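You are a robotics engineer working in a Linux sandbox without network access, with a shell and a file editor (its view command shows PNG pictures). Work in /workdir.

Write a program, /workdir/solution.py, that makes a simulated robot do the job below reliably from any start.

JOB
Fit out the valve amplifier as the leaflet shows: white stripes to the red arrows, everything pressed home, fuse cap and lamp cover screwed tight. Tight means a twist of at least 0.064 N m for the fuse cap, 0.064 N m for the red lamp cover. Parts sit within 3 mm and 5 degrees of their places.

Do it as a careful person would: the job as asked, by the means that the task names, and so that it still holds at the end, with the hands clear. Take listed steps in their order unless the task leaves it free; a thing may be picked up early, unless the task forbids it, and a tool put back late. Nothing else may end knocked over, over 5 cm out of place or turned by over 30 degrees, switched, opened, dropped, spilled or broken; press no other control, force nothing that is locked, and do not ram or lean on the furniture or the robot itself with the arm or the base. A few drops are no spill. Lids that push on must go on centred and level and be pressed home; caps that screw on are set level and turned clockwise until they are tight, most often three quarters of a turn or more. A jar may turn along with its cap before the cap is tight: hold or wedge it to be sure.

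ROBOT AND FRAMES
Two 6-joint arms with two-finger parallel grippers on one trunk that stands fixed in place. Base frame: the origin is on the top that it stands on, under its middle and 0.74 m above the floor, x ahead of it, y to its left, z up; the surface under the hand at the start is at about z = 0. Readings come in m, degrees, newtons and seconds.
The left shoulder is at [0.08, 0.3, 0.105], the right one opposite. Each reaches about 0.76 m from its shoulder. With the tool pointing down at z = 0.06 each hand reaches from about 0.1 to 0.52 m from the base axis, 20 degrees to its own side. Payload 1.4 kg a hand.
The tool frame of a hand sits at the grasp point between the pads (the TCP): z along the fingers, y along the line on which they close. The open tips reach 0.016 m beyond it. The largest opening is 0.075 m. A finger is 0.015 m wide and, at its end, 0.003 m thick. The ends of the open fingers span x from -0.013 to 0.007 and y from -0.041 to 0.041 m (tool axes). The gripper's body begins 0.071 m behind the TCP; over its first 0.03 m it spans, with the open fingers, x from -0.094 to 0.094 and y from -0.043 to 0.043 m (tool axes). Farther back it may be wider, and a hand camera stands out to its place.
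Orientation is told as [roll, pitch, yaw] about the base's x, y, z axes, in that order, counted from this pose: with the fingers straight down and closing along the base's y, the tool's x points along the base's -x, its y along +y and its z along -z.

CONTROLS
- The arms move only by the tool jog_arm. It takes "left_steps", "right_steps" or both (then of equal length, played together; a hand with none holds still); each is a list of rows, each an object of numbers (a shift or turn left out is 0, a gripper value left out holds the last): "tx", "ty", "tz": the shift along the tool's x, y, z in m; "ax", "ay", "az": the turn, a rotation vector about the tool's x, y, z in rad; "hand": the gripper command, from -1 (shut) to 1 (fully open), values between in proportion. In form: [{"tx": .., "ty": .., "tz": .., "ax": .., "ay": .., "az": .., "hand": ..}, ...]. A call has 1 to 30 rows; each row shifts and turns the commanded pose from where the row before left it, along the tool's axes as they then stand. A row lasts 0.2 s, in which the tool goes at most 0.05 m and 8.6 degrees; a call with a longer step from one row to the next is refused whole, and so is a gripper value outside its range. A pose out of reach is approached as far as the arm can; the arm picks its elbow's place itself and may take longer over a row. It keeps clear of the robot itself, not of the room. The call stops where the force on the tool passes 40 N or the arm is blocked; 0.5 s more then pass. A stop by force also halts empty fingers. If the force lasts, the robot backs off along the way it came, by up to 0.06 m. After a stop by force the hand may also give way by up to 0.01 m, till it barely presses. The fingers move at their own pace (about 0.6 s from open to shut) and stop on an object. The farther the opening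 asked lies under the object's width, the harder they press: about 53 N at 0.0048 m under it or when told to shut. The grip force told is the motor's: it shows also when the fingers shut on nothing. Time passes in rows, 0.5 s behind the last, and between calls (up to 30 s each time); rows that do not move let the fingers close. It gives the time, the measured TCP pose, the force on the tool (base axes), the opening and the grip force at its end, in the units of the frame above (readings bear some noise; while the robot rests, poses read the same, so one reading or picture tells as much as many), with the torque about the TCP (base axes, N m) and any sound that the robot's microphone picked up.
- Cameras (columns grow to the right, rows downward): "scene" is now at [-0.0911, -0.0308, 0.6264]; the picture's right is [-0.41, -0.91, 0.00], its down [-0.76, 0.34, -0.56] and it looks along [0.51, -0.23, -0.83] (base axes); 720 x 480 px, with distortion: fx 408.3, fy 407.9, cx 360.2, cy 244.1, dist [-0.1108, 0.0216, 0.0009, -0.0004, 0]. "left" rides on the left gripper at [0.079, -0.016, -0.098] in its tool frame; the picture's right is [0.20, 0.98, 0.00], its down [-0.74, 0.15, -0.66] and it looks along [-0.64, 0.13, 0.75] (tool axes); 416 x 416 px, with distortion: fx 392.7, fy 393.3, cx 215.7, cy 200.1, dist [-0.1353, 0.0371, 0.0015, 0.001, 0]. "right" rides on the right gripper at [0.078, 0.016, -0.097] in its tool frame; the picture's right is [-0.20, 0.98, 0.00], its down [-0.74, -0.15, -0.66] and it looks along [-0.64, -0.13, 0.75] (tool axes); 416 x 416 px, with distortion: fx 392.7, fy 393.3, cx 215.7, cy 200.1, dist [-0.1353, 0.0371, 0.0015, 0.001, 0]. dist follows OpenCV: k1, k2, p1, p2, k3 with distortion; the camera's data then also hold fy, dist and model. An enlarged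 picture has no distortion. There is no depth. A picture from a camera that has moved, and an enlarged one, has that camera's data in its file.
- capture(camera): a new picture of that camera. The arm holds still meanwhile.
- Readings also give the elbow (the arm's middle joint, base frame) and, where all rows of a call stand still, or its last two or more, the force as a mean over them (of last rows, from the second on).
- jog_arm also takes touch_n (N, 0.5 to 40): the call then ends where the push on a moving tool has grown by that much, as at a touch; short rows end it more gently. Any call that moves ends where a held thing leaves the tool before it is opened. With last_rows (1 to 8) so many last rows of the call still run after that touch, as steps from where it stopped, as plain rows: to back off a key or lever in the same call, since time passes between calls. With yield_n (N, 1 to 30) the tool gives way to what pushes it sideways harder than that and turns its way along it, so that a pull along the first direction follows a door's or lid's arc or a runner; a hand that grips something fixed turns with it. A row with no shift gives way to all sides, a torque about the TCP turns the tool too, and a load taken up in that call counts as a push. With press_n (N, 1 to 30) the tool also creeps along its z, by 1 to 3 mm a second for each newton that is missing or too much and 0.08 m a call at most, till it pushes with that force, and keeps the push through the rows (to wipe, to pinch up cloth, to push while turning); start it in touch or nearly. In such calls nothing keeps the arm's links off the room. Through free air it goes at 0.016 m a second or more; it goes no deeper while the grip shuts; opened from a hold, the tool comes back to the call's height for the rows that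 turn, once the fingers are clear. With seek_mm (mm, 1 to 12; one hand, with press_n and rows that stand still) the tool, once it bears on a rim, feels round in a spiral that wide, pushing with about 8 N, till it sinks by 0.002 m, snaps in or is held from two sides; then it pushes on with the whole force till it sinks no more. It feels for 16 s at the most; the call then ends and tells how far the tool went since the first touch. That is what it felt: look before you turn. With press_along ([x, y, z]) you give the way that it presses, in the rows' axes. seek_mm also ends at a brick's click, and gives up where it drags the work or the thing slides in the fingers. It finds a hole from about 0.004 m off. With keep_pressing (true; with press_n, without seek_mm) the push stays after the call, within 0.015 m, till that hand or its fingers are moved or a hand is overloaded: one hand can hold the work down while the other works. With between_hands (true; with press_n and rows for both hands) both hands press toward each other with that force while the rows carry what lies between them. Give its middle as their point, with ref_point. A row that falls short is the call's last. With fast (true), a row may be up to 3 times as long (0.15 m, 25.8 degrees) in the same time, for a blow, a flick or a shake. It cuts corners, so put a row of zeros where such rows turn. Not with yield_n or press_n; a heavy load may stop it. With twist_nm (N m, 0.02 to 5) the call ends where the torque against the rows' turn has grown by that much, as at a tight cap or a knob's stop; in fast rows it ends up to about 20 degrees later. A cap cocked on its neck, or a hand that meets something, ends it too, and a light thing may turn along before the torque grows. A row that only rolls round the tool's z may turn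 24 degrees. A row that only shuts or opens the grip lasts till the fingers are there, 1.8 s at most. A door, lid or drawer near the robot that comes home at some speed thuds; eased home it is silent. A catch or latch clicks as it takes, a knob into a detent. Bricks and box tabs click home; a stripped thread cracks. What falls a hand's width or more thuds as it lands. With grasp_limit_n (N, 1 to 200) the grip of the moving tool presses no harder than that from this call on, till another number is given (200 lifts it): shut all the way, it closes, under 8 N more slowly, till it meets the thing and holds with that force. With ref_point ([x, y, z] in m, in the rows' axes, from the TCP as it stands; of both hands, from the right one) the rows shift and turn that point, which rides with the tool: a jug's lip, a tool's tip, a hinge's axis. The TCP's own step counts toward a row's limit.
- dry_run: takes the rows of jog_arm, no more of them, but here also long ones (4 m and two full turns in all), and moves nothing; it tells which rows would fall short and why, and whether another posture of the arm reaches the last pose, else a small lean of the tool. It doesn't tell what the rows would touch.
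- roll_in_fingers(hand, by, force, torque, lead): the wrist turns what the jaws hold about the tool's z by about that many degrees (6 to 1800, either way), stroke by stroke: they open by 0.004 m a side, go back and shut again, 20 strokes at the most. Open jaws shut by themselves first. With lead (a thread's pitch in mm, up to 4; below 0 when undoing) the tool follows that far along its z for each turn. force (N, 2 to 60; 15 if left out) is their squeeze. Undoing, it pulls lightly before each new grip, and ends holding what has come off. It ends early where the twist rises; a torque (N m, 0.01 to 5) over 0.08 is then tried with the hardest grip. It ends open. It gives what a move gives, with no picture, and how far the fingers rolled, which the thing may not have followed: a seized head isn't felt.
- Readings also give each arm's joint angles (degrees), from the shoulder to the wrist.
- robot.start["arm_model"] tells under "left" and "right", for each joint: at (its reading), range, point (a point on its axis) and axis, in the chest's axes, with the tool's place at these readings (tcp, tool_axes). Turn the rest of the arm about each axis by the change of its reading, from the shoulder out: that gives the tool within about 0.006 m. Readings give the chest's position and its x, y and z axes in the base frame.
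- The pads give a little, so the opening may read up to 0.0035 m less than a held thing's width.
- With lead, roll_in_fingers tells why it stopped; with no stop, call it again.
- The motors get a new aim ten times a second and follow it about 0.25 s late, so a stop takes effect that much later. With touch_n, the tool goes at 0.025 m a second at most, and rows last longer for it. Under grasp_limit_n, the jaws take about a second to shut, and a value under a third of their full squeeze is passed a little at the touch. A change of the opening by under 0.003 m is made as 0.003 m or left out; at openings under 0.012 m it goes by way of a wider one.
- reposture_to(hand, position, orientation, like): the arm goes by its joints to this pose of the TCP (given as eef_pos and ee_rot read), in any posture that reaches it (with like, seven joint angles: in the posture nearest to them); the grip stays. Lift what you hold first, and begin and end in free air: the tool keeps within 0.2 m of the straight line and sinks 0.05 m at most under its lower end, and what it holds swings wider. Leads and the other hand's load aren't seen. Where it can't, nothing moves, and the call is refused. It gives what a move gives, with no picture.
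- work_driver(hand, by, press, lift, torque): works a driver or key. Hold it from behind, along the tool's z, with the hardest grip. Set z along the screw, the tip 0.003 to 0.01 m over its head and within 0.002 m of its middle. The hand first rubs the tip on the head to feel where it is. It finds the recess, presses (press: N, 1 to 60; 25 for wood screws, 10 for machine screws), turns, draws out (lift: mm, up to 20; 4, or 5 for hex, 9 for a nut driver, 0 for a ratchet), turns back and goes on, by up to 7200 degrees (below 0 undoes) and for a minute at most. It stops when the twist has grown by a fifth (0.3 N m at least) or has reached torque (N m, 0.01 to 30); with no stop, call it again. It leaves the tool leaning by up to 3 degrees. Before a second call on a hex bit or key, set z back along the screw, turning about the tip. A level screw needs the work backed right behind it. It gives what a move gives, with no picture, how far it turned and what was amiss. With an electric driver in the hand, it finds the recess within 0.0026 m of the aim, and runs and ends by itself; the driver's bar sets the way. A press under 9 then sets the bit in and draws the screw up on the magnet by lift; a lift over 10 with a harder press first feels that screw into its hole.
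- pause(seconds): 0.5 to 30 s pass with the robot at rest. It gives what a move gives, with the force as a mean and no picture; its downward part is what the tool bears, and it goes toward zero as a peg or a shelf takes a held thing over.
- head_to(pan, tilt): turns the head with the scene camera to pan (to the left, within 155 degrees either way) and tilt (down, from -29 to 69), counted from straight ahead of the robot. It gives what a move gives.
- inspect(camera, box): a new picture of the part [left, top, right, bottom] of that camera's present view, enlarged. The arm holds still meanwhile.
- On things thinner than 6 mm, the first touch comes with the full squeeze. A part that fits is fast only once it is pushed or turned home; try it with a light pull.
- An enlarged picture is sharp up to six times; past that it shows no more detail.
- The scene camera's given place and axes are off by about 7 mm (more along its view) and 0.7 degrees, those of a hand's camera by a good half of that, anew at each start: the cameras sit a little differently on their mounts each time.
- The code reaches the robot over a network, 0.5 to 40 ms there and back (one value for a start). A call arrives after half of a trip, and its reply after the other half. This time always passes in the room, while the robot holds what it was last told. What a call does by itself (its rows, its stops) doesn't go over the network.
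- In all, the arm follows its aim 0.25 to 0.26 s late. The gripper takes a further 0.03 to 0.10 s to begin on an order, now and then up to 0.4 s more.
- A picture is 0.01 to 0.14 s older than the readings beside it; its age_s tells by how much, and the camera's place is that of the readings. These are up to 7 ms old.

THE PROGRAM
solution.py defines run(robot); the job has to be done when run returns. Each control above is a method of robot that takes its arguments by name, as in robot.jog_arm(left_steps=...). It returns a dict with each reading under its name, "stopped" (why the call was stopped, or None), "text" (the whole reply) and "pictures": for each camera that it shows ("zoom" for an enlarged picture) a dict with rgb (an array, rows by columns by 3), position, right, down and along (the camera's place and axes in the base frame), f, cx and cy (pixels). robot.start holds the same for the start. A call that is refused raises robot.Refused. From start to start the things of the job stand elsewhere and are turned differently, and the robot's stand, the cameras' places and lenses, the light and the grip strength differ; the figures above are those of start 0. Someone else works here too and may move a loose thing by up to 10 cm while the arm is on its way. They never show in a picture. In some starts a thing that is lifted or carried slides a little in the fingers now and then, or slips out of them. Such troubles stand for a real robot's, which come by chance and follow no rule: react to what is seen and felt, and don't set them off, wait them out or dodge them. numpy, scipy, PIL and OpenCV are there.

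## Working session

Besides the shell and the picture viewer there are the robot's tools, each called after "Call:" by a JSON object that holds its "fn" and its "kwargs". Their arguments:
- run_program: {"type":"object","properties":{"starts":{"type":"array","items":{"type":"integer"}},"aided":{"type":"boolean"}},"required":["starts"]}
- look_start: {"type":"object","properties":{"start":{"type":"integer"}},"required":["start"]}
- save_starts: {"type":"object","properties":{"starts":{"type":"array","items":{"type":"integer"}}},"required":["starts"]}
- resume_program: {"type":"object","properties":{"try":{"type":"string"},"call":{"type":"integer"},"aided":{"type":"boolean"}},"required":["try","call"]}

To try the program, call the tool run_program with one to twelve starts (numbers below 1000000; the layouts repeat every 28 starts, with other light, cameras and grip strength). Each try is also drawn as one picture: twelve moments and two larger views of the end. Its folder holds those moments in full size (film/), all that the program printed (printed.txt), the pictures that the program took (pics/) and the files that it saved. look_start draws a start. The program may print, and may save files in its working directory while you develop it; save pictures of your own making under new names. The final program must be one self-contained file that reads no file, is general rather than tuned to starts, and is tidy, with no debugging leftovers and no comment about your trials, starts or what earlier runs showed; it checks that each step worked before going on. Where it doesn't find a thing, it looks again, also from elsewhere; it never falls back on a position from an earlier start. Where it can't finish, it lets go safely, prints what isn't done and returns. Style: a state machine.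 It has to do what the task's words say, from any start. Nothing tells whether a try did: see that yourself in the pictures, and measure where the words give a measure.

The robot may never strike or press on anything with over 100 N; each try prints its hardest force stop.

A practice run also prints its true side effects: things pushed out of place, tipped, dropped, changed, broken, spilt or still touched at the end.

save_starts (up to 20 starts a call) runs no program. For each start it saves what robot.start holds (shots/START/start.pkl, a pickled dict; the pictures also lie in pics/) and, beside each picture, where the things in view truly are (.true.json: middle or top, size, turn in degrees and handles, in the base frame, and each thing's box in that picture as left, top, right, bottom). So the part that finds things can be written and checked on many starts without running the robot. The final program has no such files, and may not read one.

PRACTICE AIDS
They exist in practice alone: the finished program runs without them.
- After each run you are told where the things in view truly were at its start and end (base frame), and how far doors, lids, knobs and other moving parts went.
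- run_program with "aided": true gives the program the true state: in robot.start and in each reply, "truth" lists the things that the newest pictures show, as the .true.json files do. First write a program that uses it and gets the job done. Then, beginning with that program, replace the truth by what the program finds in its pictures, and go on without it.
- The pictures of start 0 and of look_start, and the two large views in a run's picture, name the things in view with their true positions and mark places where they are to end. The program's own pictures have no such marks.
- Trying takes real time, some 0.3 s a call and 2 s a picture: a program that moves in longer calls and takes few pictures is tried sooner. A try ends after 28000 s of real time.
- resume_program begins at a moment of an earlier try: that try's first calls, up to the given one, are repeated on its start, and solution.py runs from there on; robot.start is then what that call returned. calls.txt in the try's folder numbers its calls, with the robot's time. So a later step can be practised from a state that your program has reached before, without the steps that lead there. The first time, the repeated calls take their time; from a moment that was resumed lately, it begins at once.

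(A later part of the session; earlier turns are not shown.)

```bash
cd /workdir; wc -l src/*.py; cat src/20_calibration.py
```

```text
   209 src/10_geometry.py
   368 src/20_calibration.py
   244 src/30_rig.py
   249 src/40_space.py
   371 src/50_parts.py
   405 src/60_vision.py
   221 src/65_edges.py
   377 src/70_plan.py
   353 src/80_eyes.py
   330 src/85_hands.py
   342 src/90_job.py
  3469 total

# ----------------------------------------------------------------------------
# Pictures, and the calibration of arms and cameras against the chassis
# ----------------------------------------------------------------------------

DECK_Z, SOCKET_Z = 0.0555, 0.059
FRONT_SOCKETS = [(-0.002, y) for y in (0.136, 0.074, 0.012, -0.062, -0.124)]
BACK_SOCKETS = [(0.062, y) for y in (0.096, 0.034, -0.032)]
SHAFTS = [(-0.0635, y) for y in (0.150, 0.098, 0.046, -0.006)]
PIN_HOLES = [(0.00875 * np.cos(a), 0.00875 * np.sin(a)) for a in np.arange(22.5, 360, 45) * DEG]
DIAL_DOTS = [(0.017 * np.cos(a), 0.017 * np.sin(a)) for a in np.arange(-120, 121, 30) * DEG]
FINGERTIP = np.array([(5.6, 0.16, 15.2), (-4.7, 0.16, 15.2), (-31.7, 0.16, -12), (5.6, 7.4, -12), (5.6, 2.7, 15.2)]) * MM


class Picture:
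    """A picture with its lens and the best known pose of its camera."""

    def __init__(self, camera, data):
        self.camera, self.rgb = camera, np.asarray(data["rgb"])
        self.size = np.array(self.rgb.shape[1::-1])
        self.focal = np.array([data["f"], data.get("fy", data["f"])])
        self.centre = np.array([data["cx"], data["cy"]])
        self.distortion = np.asarray(data.get("dist", np.zeros(5)), float)
        left, _, right = np.linalg.svd(np.column_stack([data["right"], data["down"], data["along"]]))
        self.told = pose(left @ right, data["position"])
        self.frame = self.told

    def project(self, points, frame=None):
        """Pixels of points; far outside of the picture for points that the camera cannot see."""
        frame = self.frame if frame is None else frame
        local = (np.asarray(points) - frame[:3, 3]) @ frame[:3, :3]
        depth = np.maximum(local[..., 2], 1e-4)
        x, y = local[..., 0] / depth, local[..., 1] / depth
        square = x * x + y * y
        if self.distortion.any():
            k1, k2, p1, p2 = self.distortion[:4]
            gain = 1 + np.minimum(square, 2.5) * (k1 + k2 * np.minimum(square, 2.5))
            x, y = (x * gain + 2 * p1 * x * y + p2 * (square + 2 * x * x),
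                    y * gain + 2 * p2 * x * y + p1 * (square + 2 * y * y))
        pixels = np.stack([x, y], -1) * self.focal + self.centre
        return np.where(((local[..., 2] > 0.01) & (square < 3))[..., None], pixels, -1e4)

    def rays(self, pixels):
        lens = np.array([[self.focal[0], 0, self.centre[0]], [0, self.focal[1], self.centre[1]], [0, 0, 1]])
        flat = cv2.undistortPointsIter(np.reshape(pixels, (-1, 1, 2)).astype(float), lens, self.distortion,
                                       None, None, (cv2.TERM_CRITERIA_COUNT, 20, 0))[:, 0]
        return np.column_stack([flat, np.ones(len(flat))]) @ self.frame[:3, :3].T

    def on_level(self, pixels, z):
        rays = self.rays(pixels)
        return self.frame[:3, 3] + rays * (z - self.frame[2, 3]) / rays[:, 2:]

    def holds(self, pixels, border=1):
        return np.all((pixels >= border) & (pixels <= self.size - 1 - border), -1)

    def scale_at(self, point):
        """Metres for each pixel at that point."""
        return np.linalg.norm(point - self.frame[:3, 3], axis=-1) / self.focal[0]


def sample(image, pixels):
    """Image values at an array of pixels, interpolated."""
    flat = pixels.reshape(-1, 2).astype(np.float32)
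    width = 1024
    padded = np.pad(flat, ((0, width - len(flat) % width), (0, 0))).reshape(-1, width, 2)
    values = cv2.remap(image, padded, None, cv2.INTER_LINEAR, borderMode=cv2.BORDER_REPLICATE)
    return values.reshape((-1,) + image.shape[2:])[:len(flat)].reshape(pixels.shape[:-1] + image.shape[2:])


def level_grid(x_range, y_range, z, step):
    x, y = np.meshgrid(np.arange(*x_range, step), np.arange(*y_range, step), indexing="ij")
    return np.stack([x, y, np.full(x.shape, z)], -1)


def peak_of(scores):
    """Best score and its place between the cells, or None where that lies on the border."""
    i, j = np.unravel_index(np.argmax(scores), scores.shape)
    if not (0 < i < scores.shape[0] - 1 and 0 < j < scores.shape[1] - 1):
        return None
    place = []
    for k, (a, b, c) in ((i, scores[i - 1:i + 2, j]), (j, scores[i, j - 1:j + 2])):
        place.append(k + 0.5 * (a - c) / min(a - 2 * b + c, -1e-9))
    return scores[i, j], np.array(place)


def pattern(half, step, ground, discs):
    """A square drawing of discs, each given as x, y, radius and shade."""
    cells = np.arange(-round(half / step), round(half / step) + 1) * step
    drawing = np.full((len(cells), len(cells)), ground, np.float32)
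    for x, y, radius, shade in discs:
        cover = np.clip((radius - np.hypot(cells[:, None] - x, cells - y)) / (1.5 * step) + 0.5, 0, 1)
        drawing += (cover * (shade - drawing)).astype(np.float32)
    return drawing


def find_pattern(picture, grey, frame, centre, drawing, step, reach, least):
    """The pixel at which a flat pattern shows that is expected round a point of the frame."""
    cells = np.arange(-(len(drawing) // 2 + round(reach / step)), len(drawing) // 2 + round(reach / step) + 1) * step
    grid = np.stack(np.broadcast_arrays(cells[:, None], cells, 0.0), -1) + centre
    pixels = picture.project(apply(frame, grid))
    patch = sample(grey, pixels)
    found = peak_of(cv2.matchTemplate(patch, drawing, cv2.TM_CCOEFF_NORMED))
    if found is None or found[0] < least or patch.std() < 6:
        return None
    pixel = picture.project(apply(frame, centre + np.append(found[1] - round(reach / step), 0) * step))
    return pixel if picture.holds(pixel, 0.6 * step * len(drawing) / 2 / picture.scale_at(apply(frame, centre))) else None


def chassis_marks(picture, chassis, screens, reach=None):
    """Points of the chassis and their pixels: whole sockets and dials within a reach, else single holes and dots."""
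    grey = picture.rgb.min(2).astype(np.float32)
    if reach:
        step = 0.0006
        socket = pattern(0.019, step, 0.5, [(0, 0, 0.0158, 1), (0, 0, 0.0042, 0), (-0.004, 0, 0.002, 0)]
                         + [(x, y, 0.0014, 0.1) for x, y in PIN_HOLES])
        dial = cv2.GaussianBlur(pattern(0.019, step, 0, [(x, y, 0.0014, 1) for x, y in DIAL_DOTS]), (0, 0), 1)
        wanted = [((x, y, SOCKET_Z), socket, 0.7) for x, y in FRONT_SOCKETS + BACK_SOCKETS]
        wanted += [((x, y, DECK_Z), dial, 0.45) for x, y in SHAFTS]
    else:
        step, reach = 0.0003, 0.0018
        hole = cv2.GaussianBlur(pattern(0.0027, step, 1, [(0, 0, 0.0014, 0)]), (0, 0), 1)
        dot = cv2.GaussianBlur(pattern(0.003, step, 0, [(0, 0, 0.001, 1)]), (0, 0), 1.3)
        wanted = [((x + u, y + v, SOCKET_Z), hole, 0.8) for x, y in FRONT_SOCKETS + BACK_SOCKETS for u, v in PIN_HOLES]
        wanted += [((x + u, y + v, DECK_Z), dot, 0.8) for x, y in SHAFTS for u, v in DIAL_DOTS]
    points, pixels = [], []
    eye, places = picture.frame[:3, 3], apply(chassis, [centre for centre, _, _ in wanted]) + 0.002 * UP
    shows = (unit(eye - places)[:, 2] > 0.2) & picture.holds(picture.project(places), 0) & ~screens.hide(eye, places)
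    for centre, drawing, least in itertools.compress(wanted, shows):
        pixel = find_pattern(picture, grey, chassis, np.array(centre), drawing, step, reach, least)
        if pixel is not None:
            points.append(centre)
            pixels.append(pixel)
    return np.reshape(points, (-1, 3)), np.reshape(pixels, (-1, 2))


class Calibration:
    """A Kalman filter over the chassis' pose, the cameras' mounts, the arms' roots and the errors of the joints.

    Each camera also has a passing error that is forgotten as its joints move on, so that
    the latest look at the chassis counts most while the arm stays near that posture.
    """

    PASSING = {"scene": np.array([3e-4] * 3 + [0.03 * DEG] * 3), "arm": np.array([0.1, 0.045, 0.04, 0.09, 0.09, 0.07]) * DEG}
    MOUNT_SPREAD = [0.0025, 0.003, 0.005] + [0.3 * DEG] * 3

    def __init__(self, start):
        blocks = {"chassis": ([0, 0, 0], [0.02, 0.02, 0.05]), "rack": ([0, 0, 0], [0, 0, 0]),
                  "scene mount": ([0] * 6, [0.005, 0.005, 0.015] + [0.6 * DEG] * 3),
                  "scene passing": ([0] * 6, self.PASSING["scene"])}
        self.nominal_mount, self.joints, self.play, self.local = {}, {}, {}, dict.fromkeys(SIDES, 0.0)
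        for side in SIDES:
            blocks[side + " mount"] = ([0] * 6, self.MOUNT_SPREAD)
            blocks[side + " root"] = ([0, 0, 0, 0, -0.57 * DEG, 0], [0.012, 0.006, 0.004, 0.25 * DEG, 0.27 * DEG, 0])
            blocks[side + " zero"] = ([0] * 6, np.array([0.6, 0.35, 0.35, 2.2, 1.8, 2.5]) * DEG)
            blocks[side + " flex"] = (np.array([0, 0.04, 0.03, 0.33, 0.33, 0]) * DEG, np.array([0, 0.02, 0.025, 0.14, 0.14, 0]) * DEG)
            blocks[side + " play"] = (np.array([0.12, 0.03, 0.02, 0.02, 0.05, 0.04]) * DEG,
                                      np.array([0.06, 0.02, 0.02, 0.04, 0.05, 0.05]) * DEG)
            blocks[side + " sag"] = (np.array([0, 0, 0, 0.11, 0.15, 0]) * DEG, np.array([0, 0, 0, 0.05, 0.06, 0]) * DEG)
            blocks[side + " passing"] = ([0] * 6, self.PASSING["arm"])
            tool = read_tool(start, side)
            self.nominal_mount[side] = inverse(tool) @ Picture(side, start["pictures"][side]).told
            self.joints[side], self.play[side] = joints_for(side, tool, TOLD_ROOTS), np.zeros(6)
        ends = np.cumsum([len(mean) for mean, _ in blocks.values()])
        self.at = {name: np.arange(end - len(blocks[name][0]), end) for name, end in zip(blocks, ends)}
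        self.adopt(np.concatenate([mean for mean, _ in blocks.values()]).astype(float),
                   np.diag(np.concatenate([spread for _, spread in blocks.values()]) ** 2 + 1e-14))

    def adopt(self, state, covariance):
        self.state, self.covariance = state, covariance
        TRUE_ROOTS.update(self.roots(state))

    def roots(self, state):
        return {side: TOLD_ROOTS[side] @ from_step(state[self.at[side + " root"]]) for side in SIDES}

    @property
    def chassis(self):
        return flat_pose(*self.state[self.at["chassis"]])

    def forget(self, block, kept, spread):
        index = self.at[block]
        self.state[index] *= kept
        gain = np.ones(len(self.state))
        gain[index] = kept
        self.covariance *= np.outer(gain, gain)
        self.covariance[index, index] += (1 - np.square(kept)) * np.square(spread)

    def place_chassis(self, x, y, yaw):
        self.forget("chassis", 0.0, [0.015, 0.015, 0.04])
        self.state[self.at["chassis"]] = x, y, yaw

    def head_moved(self):
        self.forget("scene passing", 0.0, self.PASSING["scene"])

    def arm_moved(self, side, joints):
        change = joints - self.joints[side]
        self.joints[side] = joints
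        self.play[side] = np.clip(self.play[side] - change / (0.15 * DEG), -1, 1)
        self.forget(side + " passing", np.exp(-abs(change) / (12 * DEG)), self.PASSING["arm"])

    def joint_errors(self, side, torques, state=None):
        state = self.state if state is None else state
        zero, flex, play, sag, passing = (state[self.at[f"{side} {name}"]] for name in ("zero", "flex", "play", "sag", "passing"))
        return zero + flex * torques + play * self.play[side] + sag * np.tanh(torques / 0.1) + passing + self.local[side]

    def true_joints(self, side, read):
        return read + self.joint_errors(side, gravity_torques(side, read))

    def read_joints(self, side, true):
        rough = true - self.joint_errors(side, gravity_torques(side, true))
        return true - self.joint_errors(side, gravity_torques(side, rough))

    def mount(self, side, state=None):
        state = self.state if state is None else state
        return self.nominal_mount[side] @ from_step(state[self.at[side + " mount"]])

    def camera_model(self, picture):
        """The camera's true pose as a function of the filter's state."""
        side = picture.camera
        if side == "scene":
            return lambda state: picture.told @ from_step(state[self.at["scene mount"]] + state[self.at["scene passing"]])
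        read = joints_for(side, picture.told @ inverse(self.nominal_mount[side]), TOLD_ROOTS)
        torques = gravity_torques(side, read)
        return lambda state: tool_pose(side, read + self.joint_errors(side, torques, state), self.roots(state)) @ self.mount(side, state)

    def locate(self, picture):
        picture.frame = self.camera_model(picture)(self.state)

    def fitted(self, picture, camera, points, pixels, noise):
        """State, covariance and pixel misses after taking in where points show; camera gives its pose among them for a state."""
        used = np.concatenate([index for name, index in self.at.items() if name.startswith((picture.camera, "chassis", "rack"))])
        state, weights = self.state.copy(), np.ones(len(points))
        for turn in range(4):
            frame = camera(state)
            if turn < 2:
                moves = np.zeros((6, len(state)))
                moves[:, used] = step_between(frame, np.array([camera(state + 1e-5 * e) for e in np.eye(len(state))[used]])).T / 1e-5
            expected, pixel_slopes = slopes(lambda step: picture.project(points, frame @ from_step(step)), np.zeros(6))
            misses = np.linalg.norm(pixels - expected, axis=1)
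            if turn:
                weights = 1 / (1 + (misses / (2.5 * noise)) ** 2) ** 2
            scale = (np.sqrt(weights) / noise)[:, None]
            rows, triangle = np.linalg.qr((pixel_slopes * scale[..., None]).reshape(-1, 6))
            measure = triangle @ moves
            gain = np.linalg.solve(measure @ self.covariance @ measure.T + np.eye(len(measure)), measure @ self.covariance).T
            state = self.state + gain @ (rows.T @ ((pixels - expected) * scale).ravel() + measure @ (state - self.state))
        covariance = self.covariance - gain @ measure @ self.covariance
        return state, (covariance + covariance.T) / 2, misses

    def take_in(self, picture, screens, reach=None):
        """Refines the calibration from a picture of the chassis; returns how many marks agree."""
        camera = self.camera_model(picture)

        def over_chassis(state):
            return inverse(flat_pose(*state[self.at["chassis"]])) @ camera(state)

        self.locate(picture)
        chassis, count = self.chassis, 0
        scale = picture.scale_at(chassis[:3, 3] + UP * DECK_Z)
        for search in ([reach, 0.004] if reach else []):
            points, pixels = chassis_marks(picture, chassis, screens, search)
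            if len(points) < 2:
                break
            state = self.fitted(picture, over_chassis, points, pixels, max(0.0008 / scale, 0.5))[0]
            picture.frame, chassis = camera(state), flat_pose(*state[self.at["chassis"]])
        points, pixels = chassis_marks(picture, chassis, screens)
        if len(points) >= 5:
            noise = max(0.00015 / scale, 0.35)
            state, covariance, misses = self.fitted(picture, over_chassis, points, pixels, noise)
            count = int(np.sum(misses < 2.5 * noise))
            if count >= max(5, 0.6 * len(points)):
                self.adopt(state, covariance)
            else:
                count = 0
        self.locate(picture)
        return count

    def seek_chassis(self, picture, screens):
        """Takes in a picture in which the chassis may stand elsewhere by now; returns whether it does."""
        before, ends = self.state[self.at["chassis"]], [(0, -0.15, 0), (0, 0.15, 0)]
        for turn, shift in itertools.product((0, -6 * DEG, 6 * DEG), [0 * UP, *(0.025 * circle(6))]):
            trial = copy.deepcopy(self)
            trial.place_chassis(*(before + shift + turn * UP))
            if trial.take_in(picture, screens, 0.018) >= 12:
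                if np.linalg.norm(apply(trial.chassis, ends) - apply(self.chassis, ends), axis=1).max() < 0.003:
                    return False
                self.state, self.covariance = trial.state, trial.covariance
                self.fix_chassis()
                return True
        return False

    def take_in_rack(self, picture, rack, holes, pixels, doubt):
        """Refines the calibration and the rack's pose, which may be off by the doubt, from its holes; None if they disagree."""
        camera, noise = self.camera_model(picture), max(0.0003 / picture.scale_at(rack[:3, 3]), 0.5)
        self.forget("rack", 0.0, [doubt, doubt, doubt / 0.15])
        self.forget(picture.camera + " passing", 0.9, 8 * self.PASSING["scene" if picture.camera == "scene" else "arm"])

        def moved(state):
            return rack @ flat_pose(*state[self.at["rack"]])

        state, covariance, misses = self.fitted(picture, lambda state: inverse(moved(state)) @ camera(state), holes, pixels, noise)
        if np.median(misses) > 3 * noise:
            return None
        self.adopt(state, covariance)
        self.locate(picture)
        return moved(state)

    def take_in_fingertips(self, pictures, opening):
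        """Refines a hand camera's mount from the open fingers, which are dark in all of its pictures."""
        lens, side, half, reach = pictures[0], pictures[0].camera, 26, 14
        shade = np.minimum(np.max([picture.rgb.max(2) for picture in pictures], 0), 110).astype(np.float32)
        state, covariance = self.state, self.covariance
        for _ in range(2):
            tips, pixels = [], []
            for outline in ((FINGERTIP + (0, opening / 2, 0)) * (1, sign, 1) for sign in (-1, 1)):
                corners = lens.project(outline, self.mount(side, state))
                centre = np.round(corners[0] + (0, 15))
                drawing = np.full((8 * (2 * half + 1),) * 2, 255, np.uint8)
                cv2.fillPoly(drawing, [np.round(8 * (corners - centre + half) + 3.5).astype(np.int32)], 0)
                drawing = cv2.resize(drawing, None, fx=1 / 8, fy=1 / 8, interpolation=cv2.INTER_AREA).astype(np.float32)
                patch = cv2.getRectSubPix(shade, (2 * (half + reach) + 1,) * 2, tuple(centre))
                found = peak_of(cv2.matchTemplate(patch, drawing, cv2.TM_CCOEFF_NORMED))
                if found and found[0] > 0.85:
                    tips.append(outline[0])
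                    pixels.append(corners[0] + found[1][::-1] - reach)
            if len(tips) < 2:
                return False
            state, covariance, _ = self.fitted(lens, functools.partial(self.mount, side), np.array(tips), np.array(pixels), 0.6)
        self.adopt(state, covariance)
        return True

    def take_in_level(self, picture, point, level):
        """Corrects an arm's height, till it moves elsewhere, by a point known to lie at a level; returns the change of its pose."""
        side, before = picture.camera, inverse(picture.frame)
        joints = self.true_joints(side, self.joints[side])
        raised = shifted(tool_pose(side, joints), 0.8 * np.clip(level - point[2], -0.007, 0.007) * UP)
        self.local[side] = self.local[side] + np.nan_to_num(joints_for(side, raised) - joints)
        self.locate(picture)
        return picture.frame @ before

    def fix_chassis(self):
        """From now on the chassis is where it is now thought to be, and all else is told against it."""
        index = self.at["chassis"]
        shared = self.covariance[:, index]
        self.covariance = self.covariance - shared @ np.linalg.solve(shared[index], shared.T) + 1e-14 * np.eye(len(self.state))


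def read_tool(reply, side):
    turn = Rotation.from_euler("xyz", reply[side + "_ee_rot"], degrees=True).as_matrix()
    return pose(turn @ TOOL_DOWN, reply[side + "_eef_pos"])


def find_chassis(picture):
    """The chassis' x, y and yaw from its eight white sockets in a wide picture, or None."""
    step = 0.003
    grid = level_grid((0.0, 0.8), (-0.8, 0.8), SOCKET_Z, step)
    pixels = picture.project(grid)
    grey = sample(picture.rgb.min(2).astype(np.float32), pixels) * picture.holds(pixels)
    socket = pattern(0.024, step, 0.5, [(0, 0, 0.0158, 1), (0, 0, 0.005, 0.4)])
    match = cv2.matchTemplate(np.pad(grey.astype(np.float32), len(socket) // 2), socket, cv2.TM_CCOEFF_NORMED)
    match = cv2.dilate(np.clip(np.nan_to_num(match), 0, 1), np.ones((2, 2))) ** 2
    best = (0.0, None)
    for yaw in np.arange(-45, 45.1, 1.5) * DEG:
        offsets = np.round(np.array(FRONT_SOCKETS + BACK_SOCKETS) @ axis_turn(2, yaw)[:2, :2].T / step).astype(int)
        total = sum(np.roll(match, -offset, (0, 1)) for offset in offsets)
        cell = np.unravel_index(np.argmax(total), total.shape)
        best = max(best, (total[cell], (*grid[cell][:2], yaw)), key=lambda entry: entry[0])
    return best[1] if best[0] > 2.5 else None
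```

```bash
cd /workdir; cat src/80_eyes.py
```

```text
# ----------------------------------------------------------------------------
# Moving the arms about, and looking
# ----------------------------------------------------------------------------

class Arms:
    """Moves one arm at a time among all that is known, with the other one parked."""

    def __init__(self, rig, bench):
        self.rig, self.bench = rig, bench
        self.side, self.held, self.grip = "right", None, None
        self.unexplored = [box(bench.site, (-0.2, -0.6, -0.1), (0.5, 0.6, 0.11))]

    def router(self, side, opening):
        on_tool, other = hand_spheres(side, opening), other_side(side)
        if self.held and side == self.side:
            spheres = self.held.spheres()
            on_tool = np.vstack([on_tool, np.column_stack([apply(self.grip, spheres[:, :3]), spheres[:, 3]])])
        return Router(side, self.bench.obstacles([self.held]) + self.unexplored + idle_arm(other, self.rig.joints(other)), on_tool)

    def move(self, side, goal, opening=None, tries=3):
        router = self.router(side, min(self.rig.width(side), opening or FULL_OPENING))
        rows = router.rows(router.route(self.rig.joints(side), goal))
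        self.rig.calibration.local[side] = 0.0
        try:
            self.rig.jog(side, rows, opening, fast=True)
        except Astray:
            if tries == 1:
                raise
            self.move(side, goal, opening, tries - 1)

    def park(self, side):
        if sweep(self.rig.joints(side), PARK) > 1:
            self.move(side, PARK)

    def park_both(self):
        for side in (self.side, other_side(self.side)):
            self.park(side)

    def can_reach(self, goal):
        try:
            self.router(self.side, self.rig.width(self.side)).route(self.rig.joints(self.side), goal)
        except Trouble:
            return False
        return True

    def travel(self, side, goal, opening=None):
        self.park(other_side(side))
        self.side = side
        self.move(side, goal, opening)

    def follow(self):
        """Brings the held part's pose up to date; returns the tool's."""
        tool = self.rig.tool(self.side)
        self.held.frame = tool @ self.grip
        return tool

    def views(self, side, point, distances):
        """Postures in which the hand's camera looks at a point from clear air, and its poses there."""
        swing, slope, roll, distance = (grid.ravel() for grid in np.meshgrid(
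            heading(circle(18)), np.array([5, 20, 35, 48]) * DEG, heading(circle(18)), distances))
        turns = axis_turn(2, swing) @ axis_turn(1, slope) @ axis_turn(2, roll) @ TOOL_DOWN
        cameras = pose(turns, point + distance[:, None] * (0.12 * turns[..., 1] - turns[..., 2]))
        joints = joints_for(side, cameras @ inverse(self.rig.calibration.mount(side)))
        good = np.flatnonzero(joint_margin(joints) > 6 * DEG)
        router = self.router(side, self.rig.width(side)) if self.held else empty_hand(side, FULL_OPENING, self.bench.obstacles() + self.unexplored)
        good = good[router.gaps(joints[good]) > 0.025]
        return joints[good], cameras[good]


class Eyes:
    """Keeps the bench and the calibration up to date from pictures."""

    def __init__(self, rig, bench, arms):
        self.rig, self.bench, self.arms = rig, bench, arms
        self.gains = {camera: np.ones(3) for camera in rig.lenses}
        self.unseen = np.zeros((0, 3))

    def screens(self, camera, without=(), fixtures=None):
        rig, solids = self.rig, list(self.bench.fixtures() if fixtures is None else fixtures)
        solids += [solid for part in self.bench.parts if part.sure and part not in without for solid in part.solids()]
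        solids += [solid for side in SIDES for solid in arm_solids(side, rig.joints(side))[:1 if side == camera else None]]
        fingers = [corners for side in SIDES for corners in finger_corners(rig.tool(side), rig.width(side))]
        return Screens([solid.corners() for solid in solids] + fingers)

    def sight(self, picture, without=(), fixtures=None):
        screens = self.screens(picture.camera, without, fixtures)
        gains = white_balance(picture, self.bench.site, screens)
        if gains is not None:
            self.gains[picture.camera] = gains
        return Sight(picture, self.gains[picture.camera], screens)

    def register(self, picture, reach):
        """Takes in the marks of the chassis that a picture shows; returns how many."""
        return self.rig.calibration.take_in(picture, self.screens(picture.camera), reach)

    # Calibrating

    def look_at_chassis(self):
        self.rig.turn_head(self.bench.chassis[:3, 3])
        return self.rig.look_closely("scene", apply(self.bench.chassis, [(x, y, DECK_Z) for x in (-0.09, 0.09) for y in (-0.17, 0.17)]))

    def check_chassis(self):
        """Sees whether the chassis has been pushed."""
        if self.rig.calibration.seek_chassis(self.look_at_chassis(), self.screens("scene")):
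            self.bench.push_chassis(self.rig.calibration.chassis)

    def calibrate(self):
        rig, bench = self.rig, self.bench
        if not self.register(self.look_at_chassis(), 0.025):
            raise Trouble("the chassis does not show clearly")
        for side in SIDES:
            bench.move_chassis(rig.calibration.chassis)
            self.calibrate_arm(side)
        rig.calibration.fix_chassis()
        bench.move_chassis(rig.calibration.chassis)

    def calibrate_arm(self, side):
        """Looks at the chassis in postures that differ as much as they can."""
        rig, used, pictures, good = self.rig, [], [], 0
        for y in (0.1, -0.1, 0.05, -0.05, 0.0, 0.1, -0.1, 0.05, -0.05):
            joints, cameras = self.arms.views(side, apply(self.bench.chassis, (0, y + 0.03 * SIDES[side], DECK_Z)), (0.22, 0.28, 0.36))
            if len(joints) and good < 5:
                novelty = np.min([np.minimum(abs(joints - before)[:, 3:], 50 * DEG).sum(1) for before in used], 0) if used else 0
                best = np.argmin(8 * cameras[:, 2, 3] + 4 * cameras[:, 2, 2] + sweep(joints, rig.joints(side)) / 10 - novelty / (30 * DEG))
                used.append(joints[best])
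                self.arms.travel(side, joints[best], FULL_OPENING)
                pictures.append(rig.look(side))
                good += self.register(pictures[-1], 0.025) > 0
        self.arms.park(side)
        rig.calibration.take_in_fingertips(pictures + [rig.look(side)], rig.width(side))
        if good < 2:
            raise Trouble(f"the {side} hand's camera does not find the chassis")

    # Finding parts

    def survey(self):
        """Goes over the whole mat with the head's camera."""
        rig, bench, wide, tiles = self.rig, self.bench, [], []
        for y in (-0.39, -0.165, 0.51, 0.285, 0.06):
            wide.append(rig.turn_head(apply(bench.site, (0, y, 0))))
            for x in (-0.23, 0, 0.24):
                tile = rig.look_closely("scene", apply(bench.site, [(x + u, y + v, 0.02) for u in (-0.12, 0.12) for v in (-0.113, 0.113)]), 0.05)
                if tile:
                    self.register(tile, 0.012)
                    tiles.append(tile)
        rig.calibration.head_moved()
        for picture in wide + tiles:
            rig.calibration.locate(picture)
        sights = [self.sight(picture, fixtures=bench.fixtures()[:-4]) for picture in wide + tiles]
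        bench.rack = fit_outline(sights, bench.rack, board_outline(RACK_HALF, RACK_TOP), "wood")
        bench.tray = fit_outline(sights, bench.tray, board_outline(TRAY_HALF, TRAY_TOP), "wood")
        bench.leaflet = fit_outline(sights, bench.leaflet, leaflet_outline, "pale")
        sights, screens = sights[len(wide):], self.screens("scene")
        for sight in sights:
            sight.screens = screens
        self.find_rack(max(sights, key=lambda sight: len(rack_holes(sight, bench.rack)[0])), 0.02)
        self.arms.unexplored, self.unseen = [], bench.ground_cells()
        self.take_stock(sights)

    def take_stock(self, sights):
        """Adds the missing parts that show to the bench, in the place of doubtful ones, and strikes off the ground that was seen."""
        bench = self.bench
        bench.parts = [part for part in bench.parts if part.sure or not any(sight.sees(part.middle) for sight in sights)]
        fuse = find_fuse(sights, bench) if bench.missing(FUSE) else None
        bench.parts += [fuse] if fuse else []
        kinds = KINDS
        while kinds:
            found = [part for part in find_parts(sights, bench, [kind for kind in kinds if bench.missing(kind) > 0])
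                     if not any(overlap(part, other) or overlap(other, part) for other in bench.parts)]
            bench.parts += found
            kinds = [kind for kind in KINDS if any(part.kind is kind and part.sure for part in found)]
        ranked = sorted(bench.parts, key=lambda part: -part.quality - part.fitted)
        bench.parts = [part for kind in KINDS for part in [part for part in ranked if part.kind is kind][:kind.count]]
        for sight in sights:
            pixels = sight.picture.project(self.unseen)
            bare = (sight.share(pixels, COLOURS.index("ground")) > 0.6) | (sight.picture.camera != "scene")
            self.unseen = self.unseen[~(bare & sight.picture.holds(pixels, 25) & sight.sees(self.unseen))]

    def review(self, picture, chosen=None):
        """Measures the loose parts that a hand's picture shows whole, gives up those that are gone, and takes in new ones."""
        sight = self.sight(picture)
        for part in self.bench.loose():
            sight.screens = self.screens(picture.camera, [part])
            whole = sight.sees(part.corners() + 0.002 * UP).mean() > 0.8 and picture.scale_at(part.middle) < 0.0009
            if part is chosen or whole and not part.examined and not part.in_rack:
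                met = refit(sight, self.bench, part)
                part.quality = max(met, part.quality)
                if met < DOUBTFUL * part.kind.least:
                    self.give_up(part)
        if chosen in self.bench.parts:
            self.bench.parts = [part for part in self.bench.parts if part is chosen or part.handled or not overlap(chosen, part)]
        sight.screens = self.screens(picture.camera)
        self.take_stock([sight])

    def give_up(self, part):
        """Strikes a part off the bench and marks the ground round it to be searched."""
        self.bench.parts.remove(part)
        self.bench.has_lost |= part.handled and beside(self.bench.deck, DECK_HALF, part.middle) < 0.03
        cells = self.bench.ground_cells()
        far = np.linalg.norm((self.unseen - part.middle)[:, :2], axis=1) >= 0.13
        self.unseen = np.vstack([self.unseen[far], cells[np.linalg.norm((cells - part.middle)[:, :2], axis=1) < 0.13]])

    def search(self):
        """Looks with a hand's camera at the likeliest ground not yet seen; returns whether there was any."""
        rig, bench = self.rig, self.bench
        sure = [solid for part in bench.parts if part.sure for solid in part.solids()]
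        while len(self.unseen):
            weights = bench.chance_of_parts(self.unseen) * (gaps(sure, self.unseen[:, None], 0.006, floor=False) > 0)
            for part in bench.parts:
                weights += (not part.sure) * 5 * (np.linalg.norm(self.unseen - part.middle, axis=1) < 0.025)
            apart = np.linalg.norm(self.unseen[:, None] - self.unseen, axis=-1)
            centre = np.argmax((apart < 0.07) @ weights)
            if weights[apart[centre] < 0.07].sum() < 2:
                break
            target, near, choices = self.unseen[centre], apart[centre] < 0.16, []
            screens = Screens([solid.corners() for solid in bench.fixtures() + sure])
            for side in SIDES:
                joints, cameras = self.arms.views(side, target, (0.24, 0.32))
                effort = sweep(joints, rig.joints(side)) / 60 + 0.1 * (side != self.arms.side)
                for index in np.argsort(effort + cameras[:, 2, 2])[:120:2]:
                    pixels = rig.lenses[side].project(self.unseen[near], cameras[index])
                    shows = rig.lenses[side].holds(pixels, 30) & (pixels[:, 1] < 280) & ~screens.hide(cameras[index, :3, 3], self.unseen[near])
                    choices.append((weights[near] @ shows * np.exp(-effort[index]), side, joints[index]))
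            gain, side, joints = max(choices, key=lambda choice: choice[0], default=(0, None, None))
            if gain > 1:
                self.arms.travel(side, joints, FULL_OPENING)
                picture = rig.look(side)
                self.register(picture, 0.008)
                self.review(picture)
                self.unseen = self.unseen[np.linalg.norm(self.unseen - target, axis=1) > 0.02]
                return True
            self.unseen = self.unseen[apart[centre] > 0.04]
        return False

    # Looking at the rack

    def find_rack(self, sight, doubt):
        """Measures the rack, which may be off by so much; returns whether enough of its holes show."""
        holes, pixels = rack_holes(sight, self.bench.rack)
        rack = self.rig.calibration.take_in_rack(sight.picture, self.bench.rack, holes, pixels, doubt) if len(holes) > 1 else None
        if rack is not None:
            self.bench.move_rack(rack)
        return rack is not None

    def look_at_rack(self, posture):
        """Measures the rack from above, past the held part, with the arm near to the posture in which it is to work there."""
        rig, arms, side = self.rig, self.arms, self.arms.side
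        holes = apply(self.bench.rack, np.insert(RACK_HOLES, 2, RACK_TOP + 0.002, axis=1))
        joints, cameras = arms.views(side, holes.mean(0), (0.24, 0.3))
        mount = rig.calibration.mount(side)
        points = apply(mount @ inverse(cameras), (holes[:, None] + 0.014 * circle(4)).reshape(-1, 3))
        hand = Screens(finger_corners(pose(), rig.width(side)) + [Part(arms.held.kind, arms.grip).corners()])
        lens, screens = rig.lenses[side], Screens([solid.corners() for solid in self.bench.obstacles([arms.held])])
        shows = lens.holds(lens.project(points, mount), 4) & ~hand.hide(mount[:3, 3], points)
        shows = shows.reshape(len(joints), -1, 4).all(-1)
        costs = abs(joints - posture) @ (3, 1, 1, 1, 2, 1) / (30 * DEG)
        near = np.argsort(costs - shows.sum(1))[:30]
        counts = [np.sum(shows[index] & ~screens.hide(cameras[index, :3, 3], holes)) for index in near]
        for index in near[np.argsort(costs[near] - 5 * np.sqrt(counts))][:9:4]:
            if arms.can_reach(joints[index]):
                arms.travel(side, joints[index])
                arms.follow()
                if self.find_rack(self.sight(self.look_with_hand()), 0.008):
                    return

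    # Looking at one part

    def look_with_hand(self):
        picture = self.rig.look(self.arms.side)
        self.register(picture, 0.008)
        return picture

    def look_at(self, part):
        """A sight of a part through the hand's camera, enlarged if the part is small."""
        sight = self.sight(self.look_with_hand(), [part])
        picture = self.rig.look_closely(self.arms.side, part.corners(), 0.018) if part.kind.length < 0.05 else None
        return self.sight(picture, [part]) if picture else sight

    def view(self, part):
        """Brings a hand's camera to a clear view of a part's side, and of its end if that tells which way round it is."""
        rig, choices = self.rig, []
        screens, slant = Screens([solid.corners() for solid in self.bench.obstacles([part])]), 0.6 if part.kind is SHIELD else 0.0
        for side, distances in itertools.product(SIDES, ((0.2, 0.26), (0.33, 0.4))):
            joints, cameras = self.arms.views(side, part.middle, distances)
            facing = unit(cameras[:, :3, 3] - part.middle) @ part.frame[:3, 2]
            costs = sweep(joints, rig.joints(side)) / 15 + (side != self.arms.side) + 4 * np.maximum(abs(abs(facing) - slant), 0.3 - slant / 3)
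            for index in np.argsort(costs)[:40]:
                upper_arm = Screens([idle_arm(side, joints[index])[0].corners()])
                hidden = np.any([some.hide(cameras[index, :3, 3], part.corners() + 0.002 * UP) for some in (screens, upper_arm)], 0).mean()
                choices.append((costs[index] + 10 * hidden + 15 * distances[0], side, joints[index]))
        if choices:
            _, side, joints = sorted(choices, key=lambda choice: choice[0])[min(7 * part.setbacks, len(choices) - 1)]
            self.arms.travel(side, joints, FULL_OPENING)

    def examine(self, part):
        self.view(part)
        self.review(self.look_with_hand(), part)
        if part not in self.bench.parts:
            raise Trouble(f"no {part.kind.name} shows where it was expected")
        part.examined = True

    def check(self, part):
        """Measures a part once more from just short of the hold on it."""
        bench, sight = self.bench, self.look_at(part)
        if part.in_rack:
            self.find_rack(sight, 0.005)
        met = refit(sight, bench, part, 0.002)
        if met < DOUBTFUL * part.kind.least and not part.seat and sight.sees(part.corners() + 0.002 * UP).mean() > 0.45:
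            part.examined = False
            raise Trouble(f"the {part.kind.name} does not show from above the hold")
        foot, axis = bench.rested(part)
        if met > part.kind.least and not part.seat:
            part.frame = self.rig.calibration.take_in_level(sight.picture, part.middle, foot[2] + axis[2] * part.kind.length / 2) @ part.frame

    def look_in_hand(self, target=None, level=None):
        """Measures how the part sits between the fingers, with its foot on the level if that is known.

        Returns the sight, which also takes in the target.
        """
        arms, rig, part = self.arms, self.rig, self.arms.held
        arms.follow()
        picture = self.look_with_hand()
        tool = arms.follow()
        if part.kind.length < 0.05:
            picture = rig.look_closely(arms.side, np.vstack([part.corners()] + ([] if target is None else [target])), 0.008) or picture
        sight = self.sight(picture, [part])
        if fit_held(sight, part, tool) < 0.5 * part.kind.least:
            raise Mistaken(f"what the fingers hold does not look like the {part.kind.name}")
        if level is not None:
            ray = part.frame[:3, 3] - sight.eye
            part.frame = shifted(part.frame, ray * np.clip((level - part.frame[2, 3]) / ray[2], -0.015, 0.015))
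        if part.kind.stripe:
            find_stripe(sight, part)
        arms.grip = inverse(tool) @ part.frame
        sight.screens = self.screens(arms.side, fixtures=[])
        return sight

    def find_holder(self, sight, kind, place):
        """Where the foot of a holder on the deck shows."""
        frame, met = fit_edges(sight, kind, pose(place=place), place, 0.0018 * np.eye(6)[:2])
        return frame[:3, 3] if met > DOUBTFUL * kind.least else place

    def find_seated(self, part):
        """A part in its seat as the hand's camera shows it from close by, or None where no such part shows."""
        sight = self.look_at(part)
        moves, starts = np.diag([0.001, 0.001, 0.0015, 1.5 * DEG, 1.5 * DEG, 0]), np.vstack([2 * circle(4), -1.5 * UP, 2.5 * UP])
        frame, met = fit_near(sight, part.kind, part.frame, part.frame[:3, 3], moves, starts @ np.eye(3, 6))
        seen = Part(part.kind, frame)
        if part.kind.stripe:
            find_stripe(sight, seen)
        return seen if met > 0.85 * part.kind.least else None
```

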